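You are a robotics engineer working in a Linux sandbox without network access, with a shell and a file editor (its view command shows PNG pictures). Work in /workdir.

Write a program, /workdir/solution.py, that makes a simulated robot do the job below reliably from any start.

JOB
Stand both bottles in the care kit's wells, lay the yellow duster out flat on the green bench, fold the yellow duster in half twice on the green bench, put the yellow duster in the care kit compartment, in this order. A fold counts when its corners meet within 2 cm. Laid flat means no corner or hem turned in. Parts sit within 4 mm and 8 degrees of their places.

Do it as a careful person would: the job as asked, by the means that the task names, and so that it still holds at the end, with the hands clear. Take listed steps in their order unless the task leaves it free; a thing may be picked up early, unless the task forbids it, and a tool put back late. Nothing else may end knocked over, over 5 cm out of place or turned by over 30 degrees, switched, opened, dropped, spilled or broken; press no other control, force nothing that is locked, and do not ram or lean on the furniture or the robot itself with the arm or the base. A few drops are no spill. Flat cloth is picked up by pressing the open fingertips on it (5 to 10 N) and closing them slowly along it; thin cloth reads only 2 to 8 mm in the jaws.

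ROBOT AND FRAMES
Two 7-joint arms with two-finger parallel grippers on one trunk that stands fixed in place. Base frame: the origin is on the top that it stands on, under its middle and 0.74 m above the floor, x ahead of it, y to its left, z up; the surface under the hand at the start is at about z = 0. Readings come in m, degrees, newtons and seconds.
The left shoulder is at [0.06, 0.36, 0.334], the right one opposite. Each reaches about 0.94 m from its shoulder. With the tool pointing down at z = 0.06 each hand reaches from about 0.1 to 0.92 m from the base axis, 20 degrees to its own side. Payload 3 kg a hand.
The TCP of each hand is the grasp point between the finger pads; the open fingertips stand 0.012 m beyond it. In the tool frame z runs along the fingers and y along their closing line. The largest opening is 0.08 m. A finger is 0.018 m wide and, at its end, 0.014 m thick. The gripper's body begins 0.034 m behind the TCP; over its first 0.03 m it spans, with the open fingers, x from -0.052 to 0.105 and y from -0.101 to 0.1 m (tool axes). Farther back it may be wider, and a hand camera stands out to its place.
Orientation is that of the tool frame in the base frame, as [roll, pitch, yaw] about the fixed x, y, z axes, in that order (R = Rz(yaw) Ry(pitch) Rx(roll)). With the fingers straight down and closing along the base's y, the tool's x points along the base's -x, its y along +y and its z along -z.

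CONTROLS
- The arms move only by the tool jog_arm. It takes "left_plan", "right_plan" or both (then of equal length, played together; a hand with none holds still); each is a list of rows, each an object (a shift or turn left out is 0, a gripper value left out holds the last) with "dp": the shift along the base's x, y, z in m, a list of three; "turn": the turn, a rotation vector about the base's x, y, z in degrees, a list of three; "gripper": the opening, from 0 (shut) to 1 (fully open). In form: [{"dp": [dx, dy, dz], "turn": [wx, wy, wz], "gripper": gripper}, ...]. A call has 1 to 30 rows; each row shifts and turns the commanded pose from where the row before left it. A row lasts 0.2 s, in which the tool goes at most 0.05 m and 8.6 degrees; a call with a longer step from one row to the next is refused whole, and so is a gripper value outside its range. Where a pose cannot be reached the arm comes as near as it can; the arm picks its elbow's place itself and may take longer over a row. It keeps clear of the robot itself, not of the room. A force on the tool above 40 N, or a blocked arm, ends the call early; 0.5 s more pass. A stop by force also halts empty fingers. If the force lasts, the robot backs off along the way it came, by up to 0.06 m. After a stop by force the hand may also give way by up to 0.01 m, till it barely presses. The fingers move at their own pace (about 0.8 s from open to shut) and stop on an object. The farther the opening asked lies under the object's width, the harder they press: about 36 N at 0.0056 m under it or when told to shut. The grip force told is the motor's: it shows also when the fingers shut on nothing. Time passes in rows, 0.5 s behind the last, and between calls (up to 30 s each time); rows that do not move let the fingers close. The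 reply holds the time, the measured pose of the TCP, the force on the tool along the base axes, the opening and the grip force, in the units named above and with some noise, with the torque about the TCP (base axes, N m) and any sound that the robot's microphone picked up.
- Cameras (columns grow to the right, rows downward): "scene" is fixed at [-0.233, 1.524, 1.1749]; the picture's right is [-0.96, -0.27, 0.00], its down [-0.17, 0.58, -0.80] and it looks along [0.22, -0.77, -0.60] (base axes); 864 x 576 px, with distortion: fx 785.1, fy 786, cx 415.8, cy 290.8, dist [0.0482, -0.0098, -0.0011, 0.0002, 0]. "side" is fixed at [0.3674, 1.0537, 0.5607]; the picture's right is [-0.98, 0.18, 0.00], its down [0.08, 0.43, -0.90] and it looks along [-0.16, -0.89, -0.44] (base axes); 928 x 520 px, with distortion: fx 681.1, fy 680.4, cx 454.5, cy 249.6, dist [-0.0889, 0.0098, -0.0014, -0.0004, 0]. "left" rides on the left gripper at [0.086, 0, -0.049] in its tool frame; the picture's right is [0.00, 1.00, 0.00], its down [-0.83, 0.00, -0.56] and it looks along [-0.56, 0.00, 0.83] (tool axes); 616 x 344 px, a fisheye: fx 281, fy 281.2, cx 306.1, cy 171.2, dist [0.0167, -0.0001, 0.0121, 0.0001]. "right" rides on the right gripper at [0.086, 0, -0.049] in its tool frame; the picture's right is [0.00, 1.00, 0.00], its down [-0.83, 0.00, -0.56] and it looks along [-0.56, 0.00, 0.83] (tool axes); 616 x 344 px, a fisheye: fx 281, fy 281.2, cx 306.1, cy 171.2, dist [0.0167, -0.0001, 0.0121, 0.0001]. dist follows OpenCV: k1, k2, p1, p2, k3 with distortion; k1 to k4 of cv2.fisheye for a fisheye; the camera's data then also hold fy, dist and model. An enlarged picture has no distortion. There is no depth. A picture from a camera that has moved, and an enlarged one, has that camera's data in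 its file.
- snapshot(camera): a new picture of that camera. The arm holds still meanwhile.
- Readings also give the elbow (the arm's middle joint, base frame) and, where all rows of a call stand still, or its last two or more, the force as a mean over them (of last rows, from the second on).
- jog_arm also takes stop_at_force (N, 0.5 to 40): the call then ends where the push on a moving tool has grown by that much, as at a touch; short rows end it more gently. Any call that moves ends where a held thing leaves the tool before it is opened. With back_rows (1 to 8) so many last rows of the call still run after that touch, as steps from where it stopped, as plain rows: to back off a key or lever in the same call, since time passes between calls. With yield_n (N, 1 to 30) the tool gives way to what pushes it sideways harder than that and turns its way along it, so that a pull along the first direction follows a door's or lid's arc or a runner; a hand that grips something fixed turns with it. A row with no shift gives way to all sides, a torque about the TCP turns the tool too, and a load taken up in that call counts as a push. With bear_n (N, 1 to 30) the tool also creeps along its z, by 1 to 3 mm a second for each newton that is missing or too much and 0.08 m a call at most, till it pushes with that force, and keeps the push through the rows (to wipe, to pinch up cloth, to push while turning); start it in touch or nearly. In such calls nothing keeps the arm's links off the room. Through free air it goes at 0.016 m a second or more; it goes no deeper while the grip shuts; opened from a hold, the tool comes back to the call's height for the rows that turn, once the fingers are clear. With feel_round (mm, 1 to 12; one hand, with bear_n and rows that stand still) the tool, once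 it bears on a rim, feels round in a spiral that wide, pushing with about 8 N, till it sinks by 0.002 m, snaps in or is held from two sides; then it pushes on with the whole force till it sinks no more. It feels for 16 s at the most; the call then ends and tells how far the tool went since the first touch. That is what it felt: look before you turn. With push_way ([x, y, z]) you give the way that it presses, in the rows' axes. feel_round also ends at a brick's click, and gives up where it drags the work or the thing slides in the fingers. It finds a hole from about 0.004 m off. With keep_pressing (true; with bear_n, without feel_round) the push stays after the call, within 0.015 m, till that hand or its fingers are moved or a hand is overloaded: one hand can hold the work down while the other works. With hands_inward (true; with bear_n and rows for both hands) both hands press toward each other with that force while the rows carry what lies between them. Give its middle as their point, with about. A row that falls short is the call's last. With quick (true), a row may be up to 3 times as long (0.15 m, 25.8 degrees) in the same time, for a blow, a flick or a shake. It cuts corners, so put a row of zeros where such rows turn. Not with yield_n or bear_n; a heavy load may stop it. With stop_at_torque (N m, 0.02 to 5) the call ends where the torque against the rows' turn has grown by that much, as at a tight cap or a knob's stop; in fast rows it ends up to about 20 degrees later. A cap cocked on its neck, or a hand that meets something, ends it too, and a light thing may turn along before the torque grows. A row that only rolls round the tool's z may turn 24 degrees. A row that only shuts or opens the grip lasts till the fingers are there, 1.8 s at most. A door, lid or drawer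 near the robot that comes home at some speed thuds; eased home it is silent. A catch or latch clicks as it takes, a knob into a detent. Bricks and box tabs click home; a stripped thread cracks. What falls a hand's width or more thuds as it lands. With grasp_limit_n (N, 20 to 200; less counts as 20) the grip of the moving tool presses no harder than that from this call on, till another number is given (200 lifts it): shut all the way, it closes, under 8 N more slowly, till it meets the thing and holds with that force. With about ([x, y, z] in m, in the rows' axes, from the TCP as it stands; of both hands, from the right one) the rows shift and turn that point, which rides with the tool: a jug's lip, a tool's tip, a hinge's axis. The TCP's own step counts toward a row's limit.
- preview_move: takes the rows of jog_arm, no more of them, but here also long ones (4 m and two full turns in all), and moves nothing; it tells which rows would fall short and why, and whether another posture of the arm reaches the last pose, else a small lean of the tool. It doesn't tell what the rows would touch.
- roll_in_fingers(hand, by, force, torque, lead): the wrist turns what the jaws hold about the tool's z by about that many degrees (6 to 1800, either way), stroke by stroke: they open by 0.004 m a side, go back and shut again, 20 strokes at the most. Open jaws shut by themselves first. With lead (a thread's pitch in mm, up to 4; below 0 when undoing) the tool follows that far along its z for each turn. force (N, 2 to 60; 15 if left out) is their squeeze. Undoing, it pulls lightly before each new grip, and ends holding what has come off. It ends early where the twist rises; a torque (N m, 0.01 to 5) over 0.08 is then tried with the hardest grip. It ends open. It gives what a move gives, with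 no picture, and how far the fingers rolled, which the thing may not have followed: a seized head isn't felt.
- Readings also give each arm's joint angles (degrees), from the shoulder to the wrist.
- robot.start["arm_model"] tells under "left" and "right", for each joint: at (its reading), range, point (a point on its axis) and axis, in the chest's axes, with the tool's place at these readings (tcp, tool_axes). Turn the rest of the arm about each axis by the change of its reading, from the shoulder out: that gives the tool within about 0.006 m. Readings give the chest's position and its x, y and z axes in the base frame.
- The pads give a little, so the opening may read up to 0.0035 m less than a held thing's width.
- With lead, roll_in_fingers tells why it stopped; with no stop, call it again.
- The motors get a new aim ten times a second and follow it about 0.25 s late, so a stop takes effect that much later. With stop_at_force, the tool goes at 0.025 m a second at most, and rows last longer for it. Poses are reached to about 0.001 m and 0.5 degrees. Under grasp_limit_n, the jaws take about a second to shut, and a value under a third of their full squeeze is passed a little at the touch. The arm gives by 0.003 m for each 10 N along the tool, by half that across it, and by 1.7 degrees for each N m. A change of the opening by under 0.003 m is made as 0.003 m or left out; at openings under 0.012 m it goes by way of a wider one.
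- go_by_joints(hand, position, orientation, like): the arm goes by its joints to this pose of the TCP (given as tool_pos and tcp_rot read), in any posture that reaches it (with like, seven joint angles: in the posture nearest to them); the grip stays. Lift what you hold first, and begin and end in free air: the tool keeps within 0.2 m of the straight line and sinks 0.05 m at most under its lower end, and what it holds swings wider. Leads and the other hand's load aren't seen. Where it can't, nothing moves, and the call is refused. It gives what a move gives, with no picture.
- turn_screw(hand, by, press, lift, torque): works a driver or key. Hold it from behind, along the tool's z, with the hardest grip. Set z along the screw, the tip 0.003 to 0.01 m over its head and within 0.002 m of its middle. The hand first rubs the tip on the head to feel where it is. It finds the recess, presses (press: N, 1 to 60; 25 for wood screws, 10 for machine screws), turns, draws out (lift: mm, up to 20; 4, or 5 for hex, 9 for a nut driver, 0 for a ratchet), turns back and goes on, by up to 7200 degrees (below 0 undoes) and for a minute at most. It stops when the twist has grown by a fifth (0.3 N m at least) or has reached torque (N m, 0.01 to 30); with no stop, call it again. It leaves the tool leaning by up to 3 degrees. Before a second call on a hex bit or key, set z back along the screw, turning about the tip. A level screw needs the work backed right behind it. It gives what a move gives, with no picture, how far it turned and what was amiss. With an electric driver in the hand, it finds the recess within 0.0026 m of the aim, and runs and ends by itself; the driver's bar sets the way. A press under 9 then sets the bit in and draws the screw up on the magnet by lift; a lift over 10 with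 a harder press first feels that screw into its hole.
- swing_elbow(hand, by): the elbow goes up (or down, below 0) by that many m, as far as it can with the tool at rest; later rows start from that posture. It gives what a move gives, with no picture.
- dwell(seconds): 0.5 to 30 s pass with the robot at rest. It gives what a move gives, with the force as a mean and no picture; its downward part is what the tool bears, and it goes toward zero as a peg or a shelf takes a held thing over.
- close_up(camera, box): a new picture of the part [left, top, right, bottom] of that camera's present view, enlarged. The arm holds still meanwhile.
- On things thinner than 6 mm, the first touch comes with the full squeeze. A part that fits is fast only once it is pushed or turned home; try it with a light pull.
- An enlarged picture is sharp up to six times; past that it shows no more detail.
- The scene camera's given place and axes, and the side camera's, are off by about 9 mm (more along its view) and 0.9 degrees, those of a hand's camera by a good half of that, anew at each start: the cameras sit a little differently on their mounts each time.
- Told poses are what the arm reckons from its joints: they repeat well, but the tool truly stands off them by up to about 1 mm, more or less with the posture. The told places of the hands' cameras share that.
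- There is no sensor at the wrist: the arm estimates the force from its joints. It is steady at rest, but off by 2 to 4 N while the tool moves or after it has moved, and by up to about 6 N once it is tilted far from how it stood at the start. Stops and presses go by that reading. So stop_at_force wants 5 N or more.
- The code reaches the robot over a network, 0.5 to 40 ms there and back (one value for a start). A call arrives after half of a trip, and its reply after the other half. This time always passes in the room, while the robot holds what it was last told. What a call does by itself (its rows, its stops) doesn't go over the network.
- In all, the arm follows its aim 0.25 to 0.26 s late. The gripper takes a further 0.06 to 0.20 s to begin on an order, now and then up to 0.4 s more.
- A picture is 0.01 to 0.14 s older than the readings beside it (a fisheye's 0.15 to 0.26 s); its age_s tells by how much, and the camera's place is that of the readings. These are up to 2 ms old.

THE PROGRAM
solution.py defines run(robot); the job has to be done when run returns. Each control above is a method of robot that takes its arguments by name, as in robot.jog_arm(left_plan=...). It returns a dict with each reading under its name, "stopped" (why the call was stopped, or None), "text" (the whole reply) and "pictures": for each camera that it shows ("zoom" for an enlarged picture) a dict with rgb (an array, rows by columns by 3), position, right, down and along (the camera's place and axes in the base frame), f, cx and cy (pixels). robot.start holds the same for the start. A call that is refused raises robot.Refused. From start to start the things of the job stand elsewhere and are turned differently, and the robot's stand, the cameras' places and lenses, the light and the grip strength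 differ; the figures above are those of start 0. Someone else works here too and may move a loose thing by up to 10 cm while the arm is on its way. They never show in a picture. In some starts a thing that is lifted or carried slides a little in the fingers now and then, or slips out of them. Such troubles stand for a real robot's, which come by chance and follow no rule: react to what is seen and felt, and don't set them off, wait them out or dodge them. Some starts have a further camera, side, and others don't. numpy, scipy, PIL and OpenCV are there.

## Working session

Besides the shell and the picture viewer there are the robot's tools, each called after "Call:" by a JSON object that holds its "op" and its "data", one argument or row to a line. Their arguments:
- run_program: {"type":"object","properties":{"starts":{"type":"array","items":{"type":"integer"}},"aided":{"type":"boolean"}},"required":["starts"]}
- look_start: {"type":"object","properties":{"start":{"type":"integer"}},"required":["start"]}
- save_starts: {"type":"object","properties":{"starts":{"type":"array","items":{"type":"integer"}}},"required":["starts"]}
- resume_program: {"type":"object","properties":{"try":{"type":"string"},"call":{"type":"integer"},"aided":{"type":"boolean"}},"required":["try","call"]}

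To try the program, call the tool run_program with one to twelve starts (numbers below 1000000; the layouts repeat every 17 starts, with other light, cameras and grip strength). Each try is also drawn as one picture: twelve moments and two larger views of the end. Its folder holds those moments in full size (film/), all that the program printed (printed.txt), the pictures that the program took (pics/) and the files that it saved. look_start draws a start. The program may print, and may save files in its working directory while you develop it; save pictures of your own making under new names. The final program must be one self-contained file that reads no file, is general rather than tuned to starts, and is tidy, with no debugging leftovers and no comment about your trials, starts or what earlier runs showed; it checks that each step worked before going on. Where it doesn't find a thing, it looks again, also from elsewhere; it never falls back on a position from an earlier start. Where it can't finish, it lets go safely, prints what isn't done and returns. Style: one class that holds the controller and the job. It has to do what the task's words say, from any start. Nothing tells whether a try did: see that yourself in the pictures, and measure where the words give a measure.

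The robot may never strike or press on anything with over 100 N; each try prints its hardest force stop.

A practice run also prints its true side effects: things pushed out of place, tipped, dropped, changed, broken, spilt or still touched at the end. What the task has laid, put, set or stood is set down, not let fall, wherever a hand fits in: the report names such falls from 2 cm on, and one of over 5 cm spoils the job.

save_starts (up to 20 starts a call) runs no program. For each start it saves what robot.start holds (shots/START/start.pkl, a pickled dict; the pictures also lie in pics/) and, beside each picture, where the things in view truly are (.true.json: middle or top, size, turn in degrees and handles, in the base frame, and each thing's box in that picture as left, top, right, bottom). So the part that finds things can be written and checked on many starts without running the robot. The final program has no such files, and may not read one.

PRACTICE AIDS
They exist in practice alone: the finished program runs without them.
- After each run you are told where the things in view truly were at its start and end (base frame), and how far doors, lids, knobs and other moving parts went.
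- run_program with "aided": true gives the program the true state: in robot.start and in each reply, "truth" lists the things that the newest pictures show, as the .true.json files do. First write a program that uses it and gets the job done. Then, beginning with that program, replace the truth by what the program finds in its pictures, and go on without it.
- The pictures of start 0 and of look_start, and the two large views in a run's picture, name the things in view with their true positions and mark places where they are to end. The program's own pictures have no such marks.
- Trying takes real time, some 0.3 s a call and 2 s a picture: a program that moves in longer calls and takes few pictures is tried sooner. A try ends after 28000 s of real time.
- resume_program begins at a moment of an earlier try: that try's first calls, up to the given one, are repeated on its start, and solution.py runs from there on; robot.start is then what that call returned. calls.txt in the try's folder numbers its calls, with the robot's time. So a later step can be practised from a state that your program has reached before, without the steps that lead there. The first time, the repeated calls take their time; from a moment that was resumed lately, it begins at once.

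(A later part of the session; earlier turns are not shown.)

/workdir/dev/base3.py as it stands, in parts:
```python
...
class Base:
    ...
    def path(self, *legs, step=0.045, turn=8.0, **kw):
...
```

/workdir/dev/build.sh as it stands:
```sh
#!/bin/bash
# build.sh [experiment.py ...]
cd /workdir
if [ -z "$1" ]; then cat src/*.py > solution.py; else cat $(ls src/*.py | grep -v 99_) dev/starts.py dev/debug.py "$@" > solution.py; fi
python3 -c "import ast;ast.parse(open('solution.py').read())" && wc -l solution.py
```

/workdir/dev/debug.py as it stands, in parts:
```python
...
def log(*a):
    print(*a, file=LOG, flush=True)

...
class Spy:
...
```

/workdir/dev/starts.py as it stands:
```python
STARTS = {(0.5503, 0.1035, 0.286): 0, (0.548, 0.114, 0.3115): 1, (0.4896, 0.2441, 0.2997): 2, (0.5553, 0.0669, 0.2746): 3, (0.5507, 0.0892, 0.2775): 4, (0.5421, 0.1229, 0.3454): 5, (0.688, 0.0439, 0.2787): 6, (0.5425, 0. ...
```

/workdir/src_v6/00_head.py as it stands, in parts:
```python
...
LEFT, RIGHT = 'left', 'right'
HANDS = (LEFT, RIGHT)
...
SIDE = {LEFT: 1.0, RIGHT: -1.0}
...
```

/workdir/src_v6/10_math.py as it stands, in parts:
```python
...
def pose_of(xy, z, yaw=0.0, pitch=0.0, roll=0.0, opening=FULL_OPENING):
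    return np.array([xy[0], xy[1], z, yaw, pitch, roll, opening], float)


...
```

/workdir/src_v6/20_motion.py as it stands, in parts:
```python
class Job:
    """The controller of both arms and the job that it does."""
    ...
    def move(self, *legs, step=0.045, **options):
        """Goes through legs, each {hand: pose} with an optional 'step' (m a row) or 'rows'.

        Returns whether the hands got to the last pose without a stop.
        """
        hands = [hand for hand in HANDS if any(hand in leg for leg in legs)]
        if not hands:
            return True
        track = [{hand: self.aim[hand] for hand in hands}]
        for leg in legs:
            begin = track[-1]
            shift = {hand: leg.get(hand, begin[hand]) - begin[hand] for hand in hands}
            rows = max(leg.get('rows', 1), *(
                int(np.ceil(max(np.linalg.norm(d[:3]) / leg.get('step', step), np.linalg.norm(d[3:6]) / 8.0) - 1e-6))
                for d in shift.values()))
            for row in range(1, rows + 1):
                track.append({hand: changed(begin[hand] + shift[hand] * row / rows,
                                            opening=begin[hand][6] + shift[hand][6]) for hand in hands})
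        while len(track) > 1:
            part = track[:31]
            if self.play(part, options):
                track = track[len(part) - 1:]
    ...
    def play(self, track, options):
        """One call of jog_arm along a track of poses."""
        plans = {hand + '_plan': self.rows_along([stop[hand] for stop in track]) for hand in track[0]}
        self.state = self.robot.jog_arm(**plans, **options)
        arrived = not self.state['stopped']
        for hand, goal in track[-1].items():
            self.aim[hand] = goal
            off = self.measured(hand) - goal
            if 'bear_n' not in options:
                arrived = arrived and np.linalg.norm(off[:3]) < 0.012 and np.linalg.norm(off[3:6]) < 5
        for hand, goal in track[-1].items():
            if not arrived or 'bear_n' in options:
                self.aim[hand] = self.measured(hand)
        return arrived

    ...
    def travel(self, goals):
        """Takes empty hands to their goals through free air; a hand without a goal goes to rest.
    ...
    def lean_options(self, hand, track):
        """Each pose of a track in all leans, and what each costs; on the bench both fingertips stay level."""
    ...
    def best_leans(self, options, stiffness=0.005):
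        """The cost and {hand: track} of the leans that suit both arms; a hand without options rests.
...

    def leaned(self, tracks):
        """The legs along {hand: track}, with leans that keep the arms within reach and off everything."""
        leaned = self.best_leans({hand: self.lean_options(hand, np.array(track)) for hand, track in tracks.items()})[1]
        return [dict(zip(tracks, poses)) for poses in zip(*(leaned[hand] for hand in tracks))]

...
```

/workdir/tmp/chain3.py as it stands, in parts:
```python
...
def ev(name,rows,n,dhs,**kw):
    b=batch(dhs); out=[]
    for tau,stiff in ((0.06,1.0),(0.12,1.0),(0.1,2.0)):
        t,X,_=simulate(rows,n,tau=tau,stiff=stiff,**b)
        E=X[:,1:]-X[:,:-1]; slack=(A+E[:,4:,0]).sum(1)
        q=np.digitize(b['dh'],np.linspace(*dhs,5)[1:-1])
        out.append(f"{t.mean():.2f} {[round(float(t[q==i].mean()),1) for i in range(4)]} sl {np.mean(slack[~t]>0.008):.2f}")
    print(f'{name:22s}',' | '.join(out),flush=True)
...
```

View /workdir/tmp/a.png

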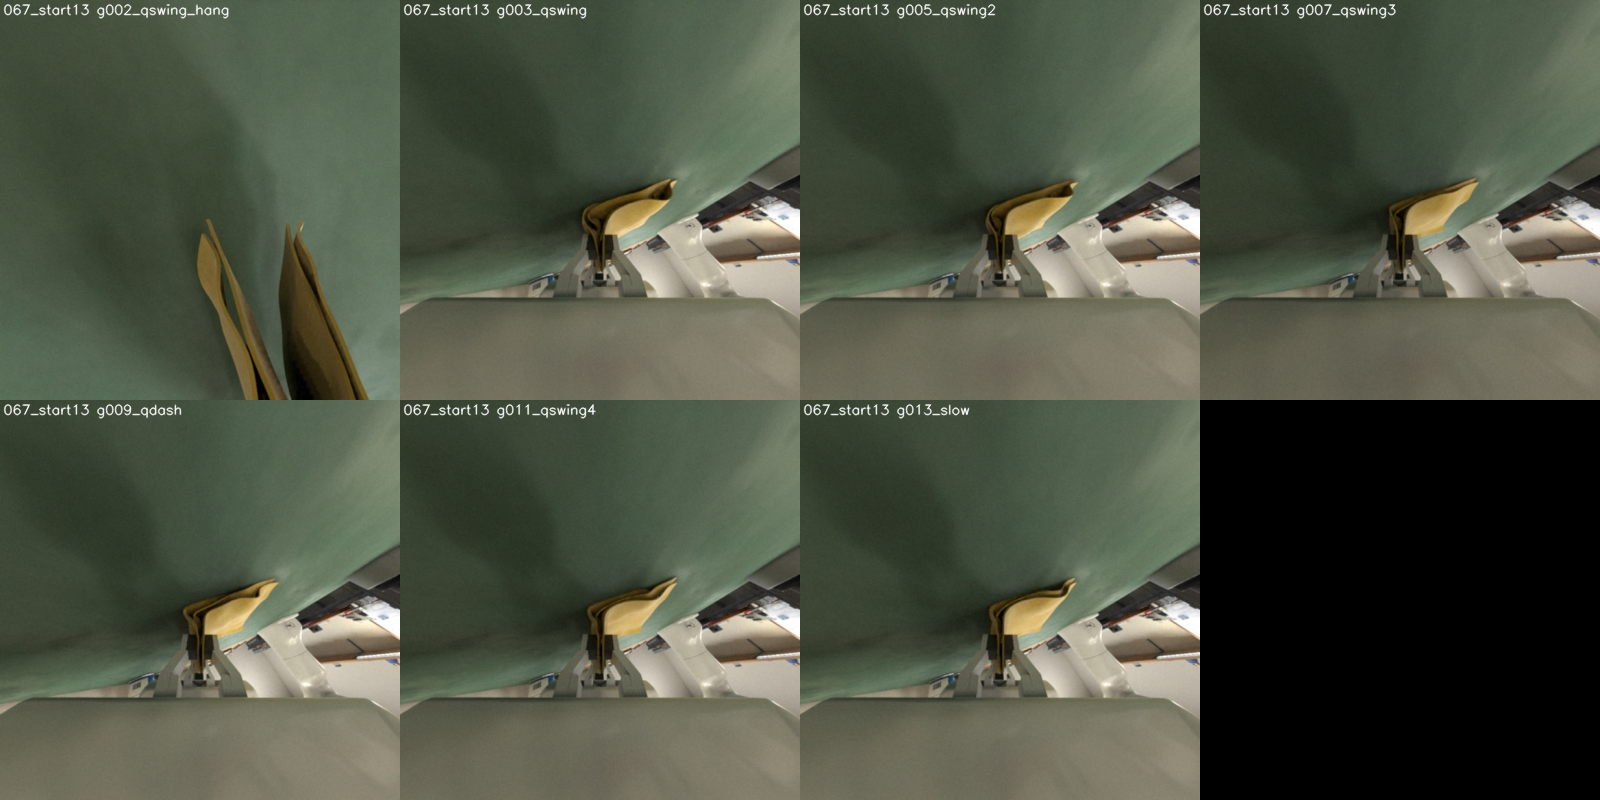

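```bash
cd /workdir; cat > dev/e_tmp.py <<'E'
def run(robot):
    j = Job(Spy(robot))
    def timed(name, track, **kw):
        j.move(track[0])
        t = j.state['clock']; q0 = {h: np.array(j.state[h + '_joint angles']) for h in HANDS}
        ok = j.play(track, kw)
        log('RES', name, 'rows', len(track) - 1, 'took', round(j.state['clock'] - t - 0.5, 2), ok, j.state['stopped'], [np.array(j.state[h + '_joint angles']) - q0[h] for h in HANDS])
    Z = 0.1
    def pair(x, z, pitch=20): return {h: pose_of((x, 0.02 + 0.14 * SIDE[h]), z + Z, -90 * SIDE[h], pitch) for h in HANDS}
    j.travel(pair(0.3, 0.3))
    land = [(0, 0), (0.07, -0.03), (0.14, -0.08), (0.195, -0.135), (0.23, -0.19)]
    for x0, s in ((0.2, 1), (0.6, -1)):
        for k in (2, 3, 5): timed(f'land {x0} {k}', [pair(x0 + s * dx, 0.29 + dz) for dx, dz in land[:k]], quick=True)
    for a in (0.05, 0.08, 0.11):
        timed(f'shake {a}', [pair(0.4 + a * d, 0.31) for d in (-1, 0, 1, 0) * 3 + (-1,)], quick=True)
        timed(f'one {a}', [pair(0.3 + a * d, 0.31) for d in (0, 1, 2)], quick=True)
    timed('plain', [pair(0.2 + 0.049 * d, 0.29) for d in range(7)])
    def f1(y, z): return {LEFT: pose_of((0.54, y), z + Z, 0, 10), RIGHT: pose_of((0.26, y), z + Z, 0, 10)}
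    j.travel(f1(0.0, 0.2))
    for y0, s in ((-0.13, 1), (0.17, -1)):
        for a in (0.05, 0.07, 0.09):
            timed(f'f1 {y0} {a}', [f1(y0 + s * a * d * 0.9, 0.17 - a * d * 0.4) for d in range(3)], quick=True)
E
dev/build.sh dev/e_tmp.py
```

```text
1851 solution.py
```

Call:
{"op": "run_program", "data": {
  "starts": [13],
  "aided": true
}}

```text
start 13: the program ran to its end; ended at 69 s after 43 calls; force stops 0; side effects: none; picture: runs/069_start13/film.png
truly, at the start (base frame, m): wooden care kit middle [0.302, -0.543, 0.015], turned -167.0 degrees; white polish bottle middle [0.425, -0.246, 0.057], turned 151.0 degrees; yellow oil bottle middle [0.258, -0.317, 0.049], turned -66.0 degrees; yellow duster middle [0.426, 0.201, 0.023], its own corners [[0.376, 0.192, 0.001], [0.466, 0.11, 0.001], [0.397, 0.157, 0.022], [0.382, 0.324, 0.001]], 18% lying open; green bench top [0.338, -0.09, 0.0], turned 90.0 degrees; care kit compartment top [0.333, -0.536, 0.005], turned -167.0 degrees; hand brush middle [0.67, -0.11, 0.039], turned -86.0 degrees; small enamel tin middle [0.675, 0.3, 0.036], turned -120.0 degrees; wood stain tin middle [0.66, 0.41, 0.059], turned -80.0 degrees
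truly, at the end (base frame, m): wooden care kit middle [0.302, -0.543, 0.015], turned -167.0 degrees; white polish bottle middle [0.425, -0.246, 0.057], turned 151.0 degrees; yellow oil bottle middle [0.258, -0.317, 0.049], turned -66.0 degrees; yellow duster middle [0.426, 0.201, 0.023], its own corners [[0.376, 0.192, 0.001], [0.466, 0.11, 0.001], [0.397, 0.157, 0.022], [0.382, 0.324, 0.001]], 18% lying open; green bench top [0.338, -0.09, 0.0], turned 90.0 degrees; care kit compartment top [0.333, -0.536, 0.005], turned -167.0 degrees; hand brush middle [0.67, -0.11, 0.039], turned -86.0 degrees; small enamel tin middle [0.675, 0.3, 0.036], turned -120.0 degrees; wood stain tin middle [0.66, 0.41, 0.059], turned -80.0 degrees
```

```bash
cd /workdir; grep -E 'RES|!!' runs/069_start13/log.txt | cut -c1-220
```

```text
RES land 0.2 2 rows 1 took 0.3 True None [array([-4.2,  8.9, -5. , -0.6, -5.5, -8.9, -4.8]), array([-4.1,  8.1, -4.7, -0.8, -5. , -7.8, -5.1])]
RES land 0.2 3 rows 2 took 0.4 True None [array([ -8.1,  20.8,  -9.3,  -1.9, -10.2, -20.4,  -8.1]), array([ -8.1,  18.8,  -8.7,  -1.9,  -9.5, -18.2,  -9. ])]
RES land 0.2 5 rows 4 took 0.9 True None [array([-13. ,  43.8, -13.8,  -6.3, -15.6, -40.2,  -9.9]), array([-13.1,  40. , -12.8,  -6.3, -14.2, -36.3, -11.2])]
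RES land 0.6 2 rows 1 took 0.9 True None [array([ -5.1, -17.4,   1.3,  17.6,  13.3,  -9.9,  -4.6]), array([  1.9, -10. ,   2.1,  16.9,  -1. ,  -5.6,   6. ])]
RES land 0.6 3 rows 2 took 0.6 True None [array([ -0.5, -31.6,  -1.7,  34.2,  24.7, -18.8,  -8.2]), array([  3.5, -17.5,   4.6,  33.2,  -1.2, -13.1,  12.5])]
RES land 0.6 5 rows 4 took 1.0 True None [array([  5.3, -37.5,   3.3,  54.1,  34. , -34.4,  -4.7]), array([  6.8, -19.1,   7.9,  52.6,  -3. , -28.5,  24. ])]
RES shake 0.05 rows 12 took 2.4 True None [array([ 9.1,  4.6, -6.4,  0.1, -5.2, -0.6,  5.7]), array([-0.1,  0.2,  0.2,  0. , -0.2, -0.1,  0.1])]
RES one 0.05 rows 2 took 0.4 True None [array([ -9. ,  16.3,   2.2, -10.1,  -6.9,  -5.9,  -0.5]), array([ -4.2,  12.3,  -5.3, -10.5,  -3.9,  -3.4,  -7.5])]
RES shake 0.08 rows 12 took 2.4 True None [array([ 1.7,  0.9, -1.3,  0. , -1.1, -0.2,  1.1]), array([ 1.9,  0. , -1.7,  0. , -0.7,  0.2,  0.6])]
RES one 0.08 rows 2 took 0.5 True None [array([-11. ,  27.1,   1.8, -18.1, -12.8,  -7.3,   1. ]), array([ -6.5,  20.3,  -7.6, -18.3,  -4.9,  -4.8, -11.9])]
RES shake 0.11 rows 12 took 2.9 True None [array([ 15.1,   5.2, -11. ,   0.2,  -7.4,  -0.4,   8.9]), array([ 0.4,  0. , -0.3,  0. , -0.3, -0.1,  0.2])]
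RES one 0.11 rows 2 took 0.4 True None [array([ -9.5,  33.9,  -3.6, -28. , -13.2,  -5.6,  -4.6]), array([ -8.8,  28.9,  -9.7, -27.8,  -4.6,  -5.1, -16.7])]
RES plain rows 6 took 1.2 True None [array([-16.8,  44.2,  -7.1, -30.2, -20.3, -14.6,  -8.2]), array([-12. ,  35.5, -16.5, -30.6, -12.2,  -9.7, -22.3])]
RES f1 -0.13 0.05 rows 2 took 1.2 True None [array([ -5. ,  -9. ,  -1.3,  20.1,   0.7, -10.5,  -7. ]), array([  4.7,  18.4,   5.3,  -8.1,   5.6, -11. ,   4.2])]
RES f1 -0.13 0.07 rows 2 took 0.6 True None [array([ -6.9, -11.4,  -2.1,  26.1,   1. , -14. , -10.2]), array([  5.9,  25.8,   7.1, -12.5,   7. , -14.2,   5.9])]
RES f1 -0.13 0.09 rows 2 took 0.4 True None [array([ -9.4, -13.7,  -2.7,  32.2,   1.6, -17.7, -13.6]), array([  6.8,  33.1,   8.7, -17.8,   7.3, -15.9,   7.8])]
RES f1 0.17 0.05 rows 2 took 0.6 True None [array([ 4.4,  9. ,  4.2, -5.6,  1. , -3.9,  7.7]), array([-3. , -9.8, -1.1, 18.9,  2.4, -8.4, -6.8])]
RES f1 0.17 0.07 rows 2 took 1.2 True None [array([10. , 13.1,  1.3, -9. ,  2.1, -4.8,  9.8]), array([ -4. , -12.8,  -2. ,  25.2,   3.6, -11.4,  -9.9])]
RES f1 0.17 0.09 rows 2 took 0.4 True None [array([  7.6,  17.6,   6.9, -13.3,   1.4,  -5.2,  13.4]), array([ -5.5, -16. ,  -2.6,  32.1,   3.6, -14.8, -12.8])]
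```

```bash
cd /workdir; cat > tmp/chain4.py <<'E'
import sys; sys.argv=['x','none']; sys.path.insert(0,'/workdir/tmp')
exec(open('/workdir/tmp/chain3.py').read().split('n=16')[0])
n=16;L=n*A;D=(0.008,0.055)
def R(pre,*r): return np.array([(x,L+z) for x,z in pre]+[(x,L*a+b) for x,a,b in r])
Q=((0.07,1,-0.03),(0.14,1,-0.08),(0.195,1,-0.135),(0.23,0,0.08),(0.26,0,0.045),(0.297,0,0.024))
ev('q70',R([(0,0),(0,0)],*Q),n,D)
P=[(0.1,0.05),(0.067,0.033),(0.033,0.017),(0,0)]
for w in (0,1,2,3): ev(f'pre wait{w}',R(P+[(0,0)]*w,*Q),n,D)
P=[(0.1,0.05),(0.05,0.025),(0,0)]
ev('pre2',R(P,*Q),n,D)
E
python3 tmp/chain4.py
python3 - <<'E'
import re
p='/workdir/src/20_motion.py'; s=open(p).read()
s=s.replace("""                int(np.ceil(max(np.linalg.norm(d[:3]) / leg.get('step', step), np.linalg.norm(d[3:6]) / 8.0) - 1e-6))""",
"""                int(np.ceil(max(np.linalg.norm(d[:3]) / leg.get('step', step), np.linalg.norm(d[3:6]) / turn) - 1e-6))""")
s=s.replace("""        track = [{hand: self.aim[hand] for hand in hands}]
        for leg in legs:""","""        track, turn = [{hand: self.aim[hand] for hand in hands}], 22.0 if 'quick' in options else 8.0
        for leg in legs:""")
s=s.replace("""            if 'bear_n' not in options:
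                arrived""","""            if 'bear_n' not in options:
                arrived""")
s=s.replace("""    def leaned(self, tracks):""","""    def leaned(self, tracks, stiffness=0.005):""")
s=s.replace("""        leaned = self.best_leans({hand: self.lean_options(hand, np.array(track)) for hand, track in tracks.items()})[1]""",
"""        options = {hand: self.lean_options(hand, np.array(track)) for hand, track in tracks.items()}
        leaned = self.best_leans(options, stiffness)[1]""")
open(p,'w').write(s)
E
grep -n "def stretched" -A12 src/60_cloth.py | head -5
```

```text
q70                    0.00 [0.0, 0.0, 0.0, 0.0] sl 0.01 | 0.01 [0.0, 0.0, 0.0, 0.0] sl 0.00 | 0.02 [0.0, 0.0, 0.0, 0.0] sl 0.00
pre wait0              0.00 [0.0, 0.0, 0.0, 0.0] sl 0.16 | 0.01 [0.0, 0.0, 0.0, 0.0] sl 0.00 | 0.01 [0.0, 0.0, 0.0, 0.0] sl 0.00
pre wait1              0.01 [0.0, 0.0, 0.0, 0.0] sl 0.01 | 0.02 [0.0, 0.0, 0.0, 0.0] sl 0.00 | 0.02 [0.0, 0.0, 0.0, 0.0] sl 0.00
pre wait2              0.08 [0.3, 0.0, 0.0, 0.0] sl 0.00 | 0.06 [0.2, 0.0, 0.0, 0.0] sl 0.00 | 0.04 [0.1, 0.0, 0.0, 0.0] sl 0.01
pre wait3              0.06 [0.3, 0.0, 0.0, 0.0] sl 0.03 | 0.08 [0.3, 0.0, 0.0, 0.0] sl 0.00 | 0.02 [0.0, 0.0, 0.0, 0.0] sl 0.00
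pre2                   0.00 [0.0, 0.0, 0.0, 0.0] sl 0.38 | 0.02 [0.1, 0.0, 0.0, 0.0] sl 0.06 | 0.01 [0.0, 0.0, 0.0, 0.0] sl 0.04
105:    def stretched(self, legs, widest):
106-        """Draws the hands apart till the cloth is taut. Returns the legs with the hands that far apart."""
107-        line = self.aim[LEFT][:2] - self.aim[RIGHT][:2]
108-        wider = unit(line) * np.clip((widest - np.linalg.norm(line)) / 2, 0.003, 0.06)
109-        self.move({hand: changed(self.aim[hand], xy=self.aim[hand][:2] + SIDE[hand] * wider) for hand in HANDS},
```

```bash
cd /workdir; ls; ls src dev tmp | head -150; wc -l src/*.py; cat dev/build.sh
```

```text
dev
log.txt
pics
runs
shots
solution.py
src
src_v1
src_v2
src_v3
src_v4
src_v5
src_v6
start0
tmp
dev:
base0.py
base1.py
base2.py
base3.py
build.sh
debug.py
e_all.py
e_all_resume.py
e_bottle.py
e_flat.py
e_fold.py
e_land.py
e_pinch.py
e_put.py
e_study.py
e_study_f2.py
e_study_land.py
e_study_put.py
e_study_turn.py
e_survey.py
e_tmp.py
fake.py
lg.py
mkstate.py
mont.py
seq.py
side.py
starts.py
state.py
state_ear.py
state_flap.py
state_flat.py
state_packet.py
state_strip.py

src:
00_head.py
10_math.py
20_motion.py
30_seeing.py
40_bottles.py
50_duster.py
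60_cloth.py
70_fold.py
80_stow.py
90_job.py

tmp:
a.png
b.png
bot0.py
c1.txt
c2.txt
cal0.py
cal1.py
chain.py
chain2.py
chain3.py
chain4.py
col0.py
corner_data.py
corner_fit.py
corners0.pkl
corners1.pkl
d1.txt
d2.txt
det0.py
det1.py
dry.py
dry2.py
ear.py
ears2.py
elb.py
f2pics.py
hem_data.py
hem_fit.py
hems0.pkl
hems1.pkl
kit0.py
kits.pkl
kits.py
kitwide.py
l.txt
lay.py
log.txt
n01.jpg
n01.pkl
n02.jpg
n02.pkl
n03.jpg
n03.pkl
n04.jpg
n04.pkl
n05.jpg
n05.pkl
n06.jpg
n06.pkl
n07.jpg
n07.pkl
n08.jpg
n08.pkl
off.py
off1.py
off2.py
off3.py
plan0.py
rel.py
rm.py
sc0.png
sc1.png
st.py
t1.py
t2.py
t3.py
tr.py
tr2.py
twill.py
why.py
zc.py
zs.py
    60 src/00_head.py
   211 src/10_math.py
   358 src/20_motion.py
   314 src/30_seeing.py
   116 src/40_bottles.py
    99 src/50_duster.py
   327 src/60_cloth.py
   105 src/70_fold.py
   116 src/80_stow.py
    20 src/90_job.py
  1726 total
#!/bin/bash
# build.sh [experiment.py ...]
cd /workdir
if [ -z "$1" ]; then cat src/*.py > solution.py; else cat $(ls src/*.py | grep -v 99_) dev/starts.py dev/debug.py "$@" > solution.py; fi
python3 -c "import ast;ast.parse(open('solution.py').read())" && wc -l solution.py
```

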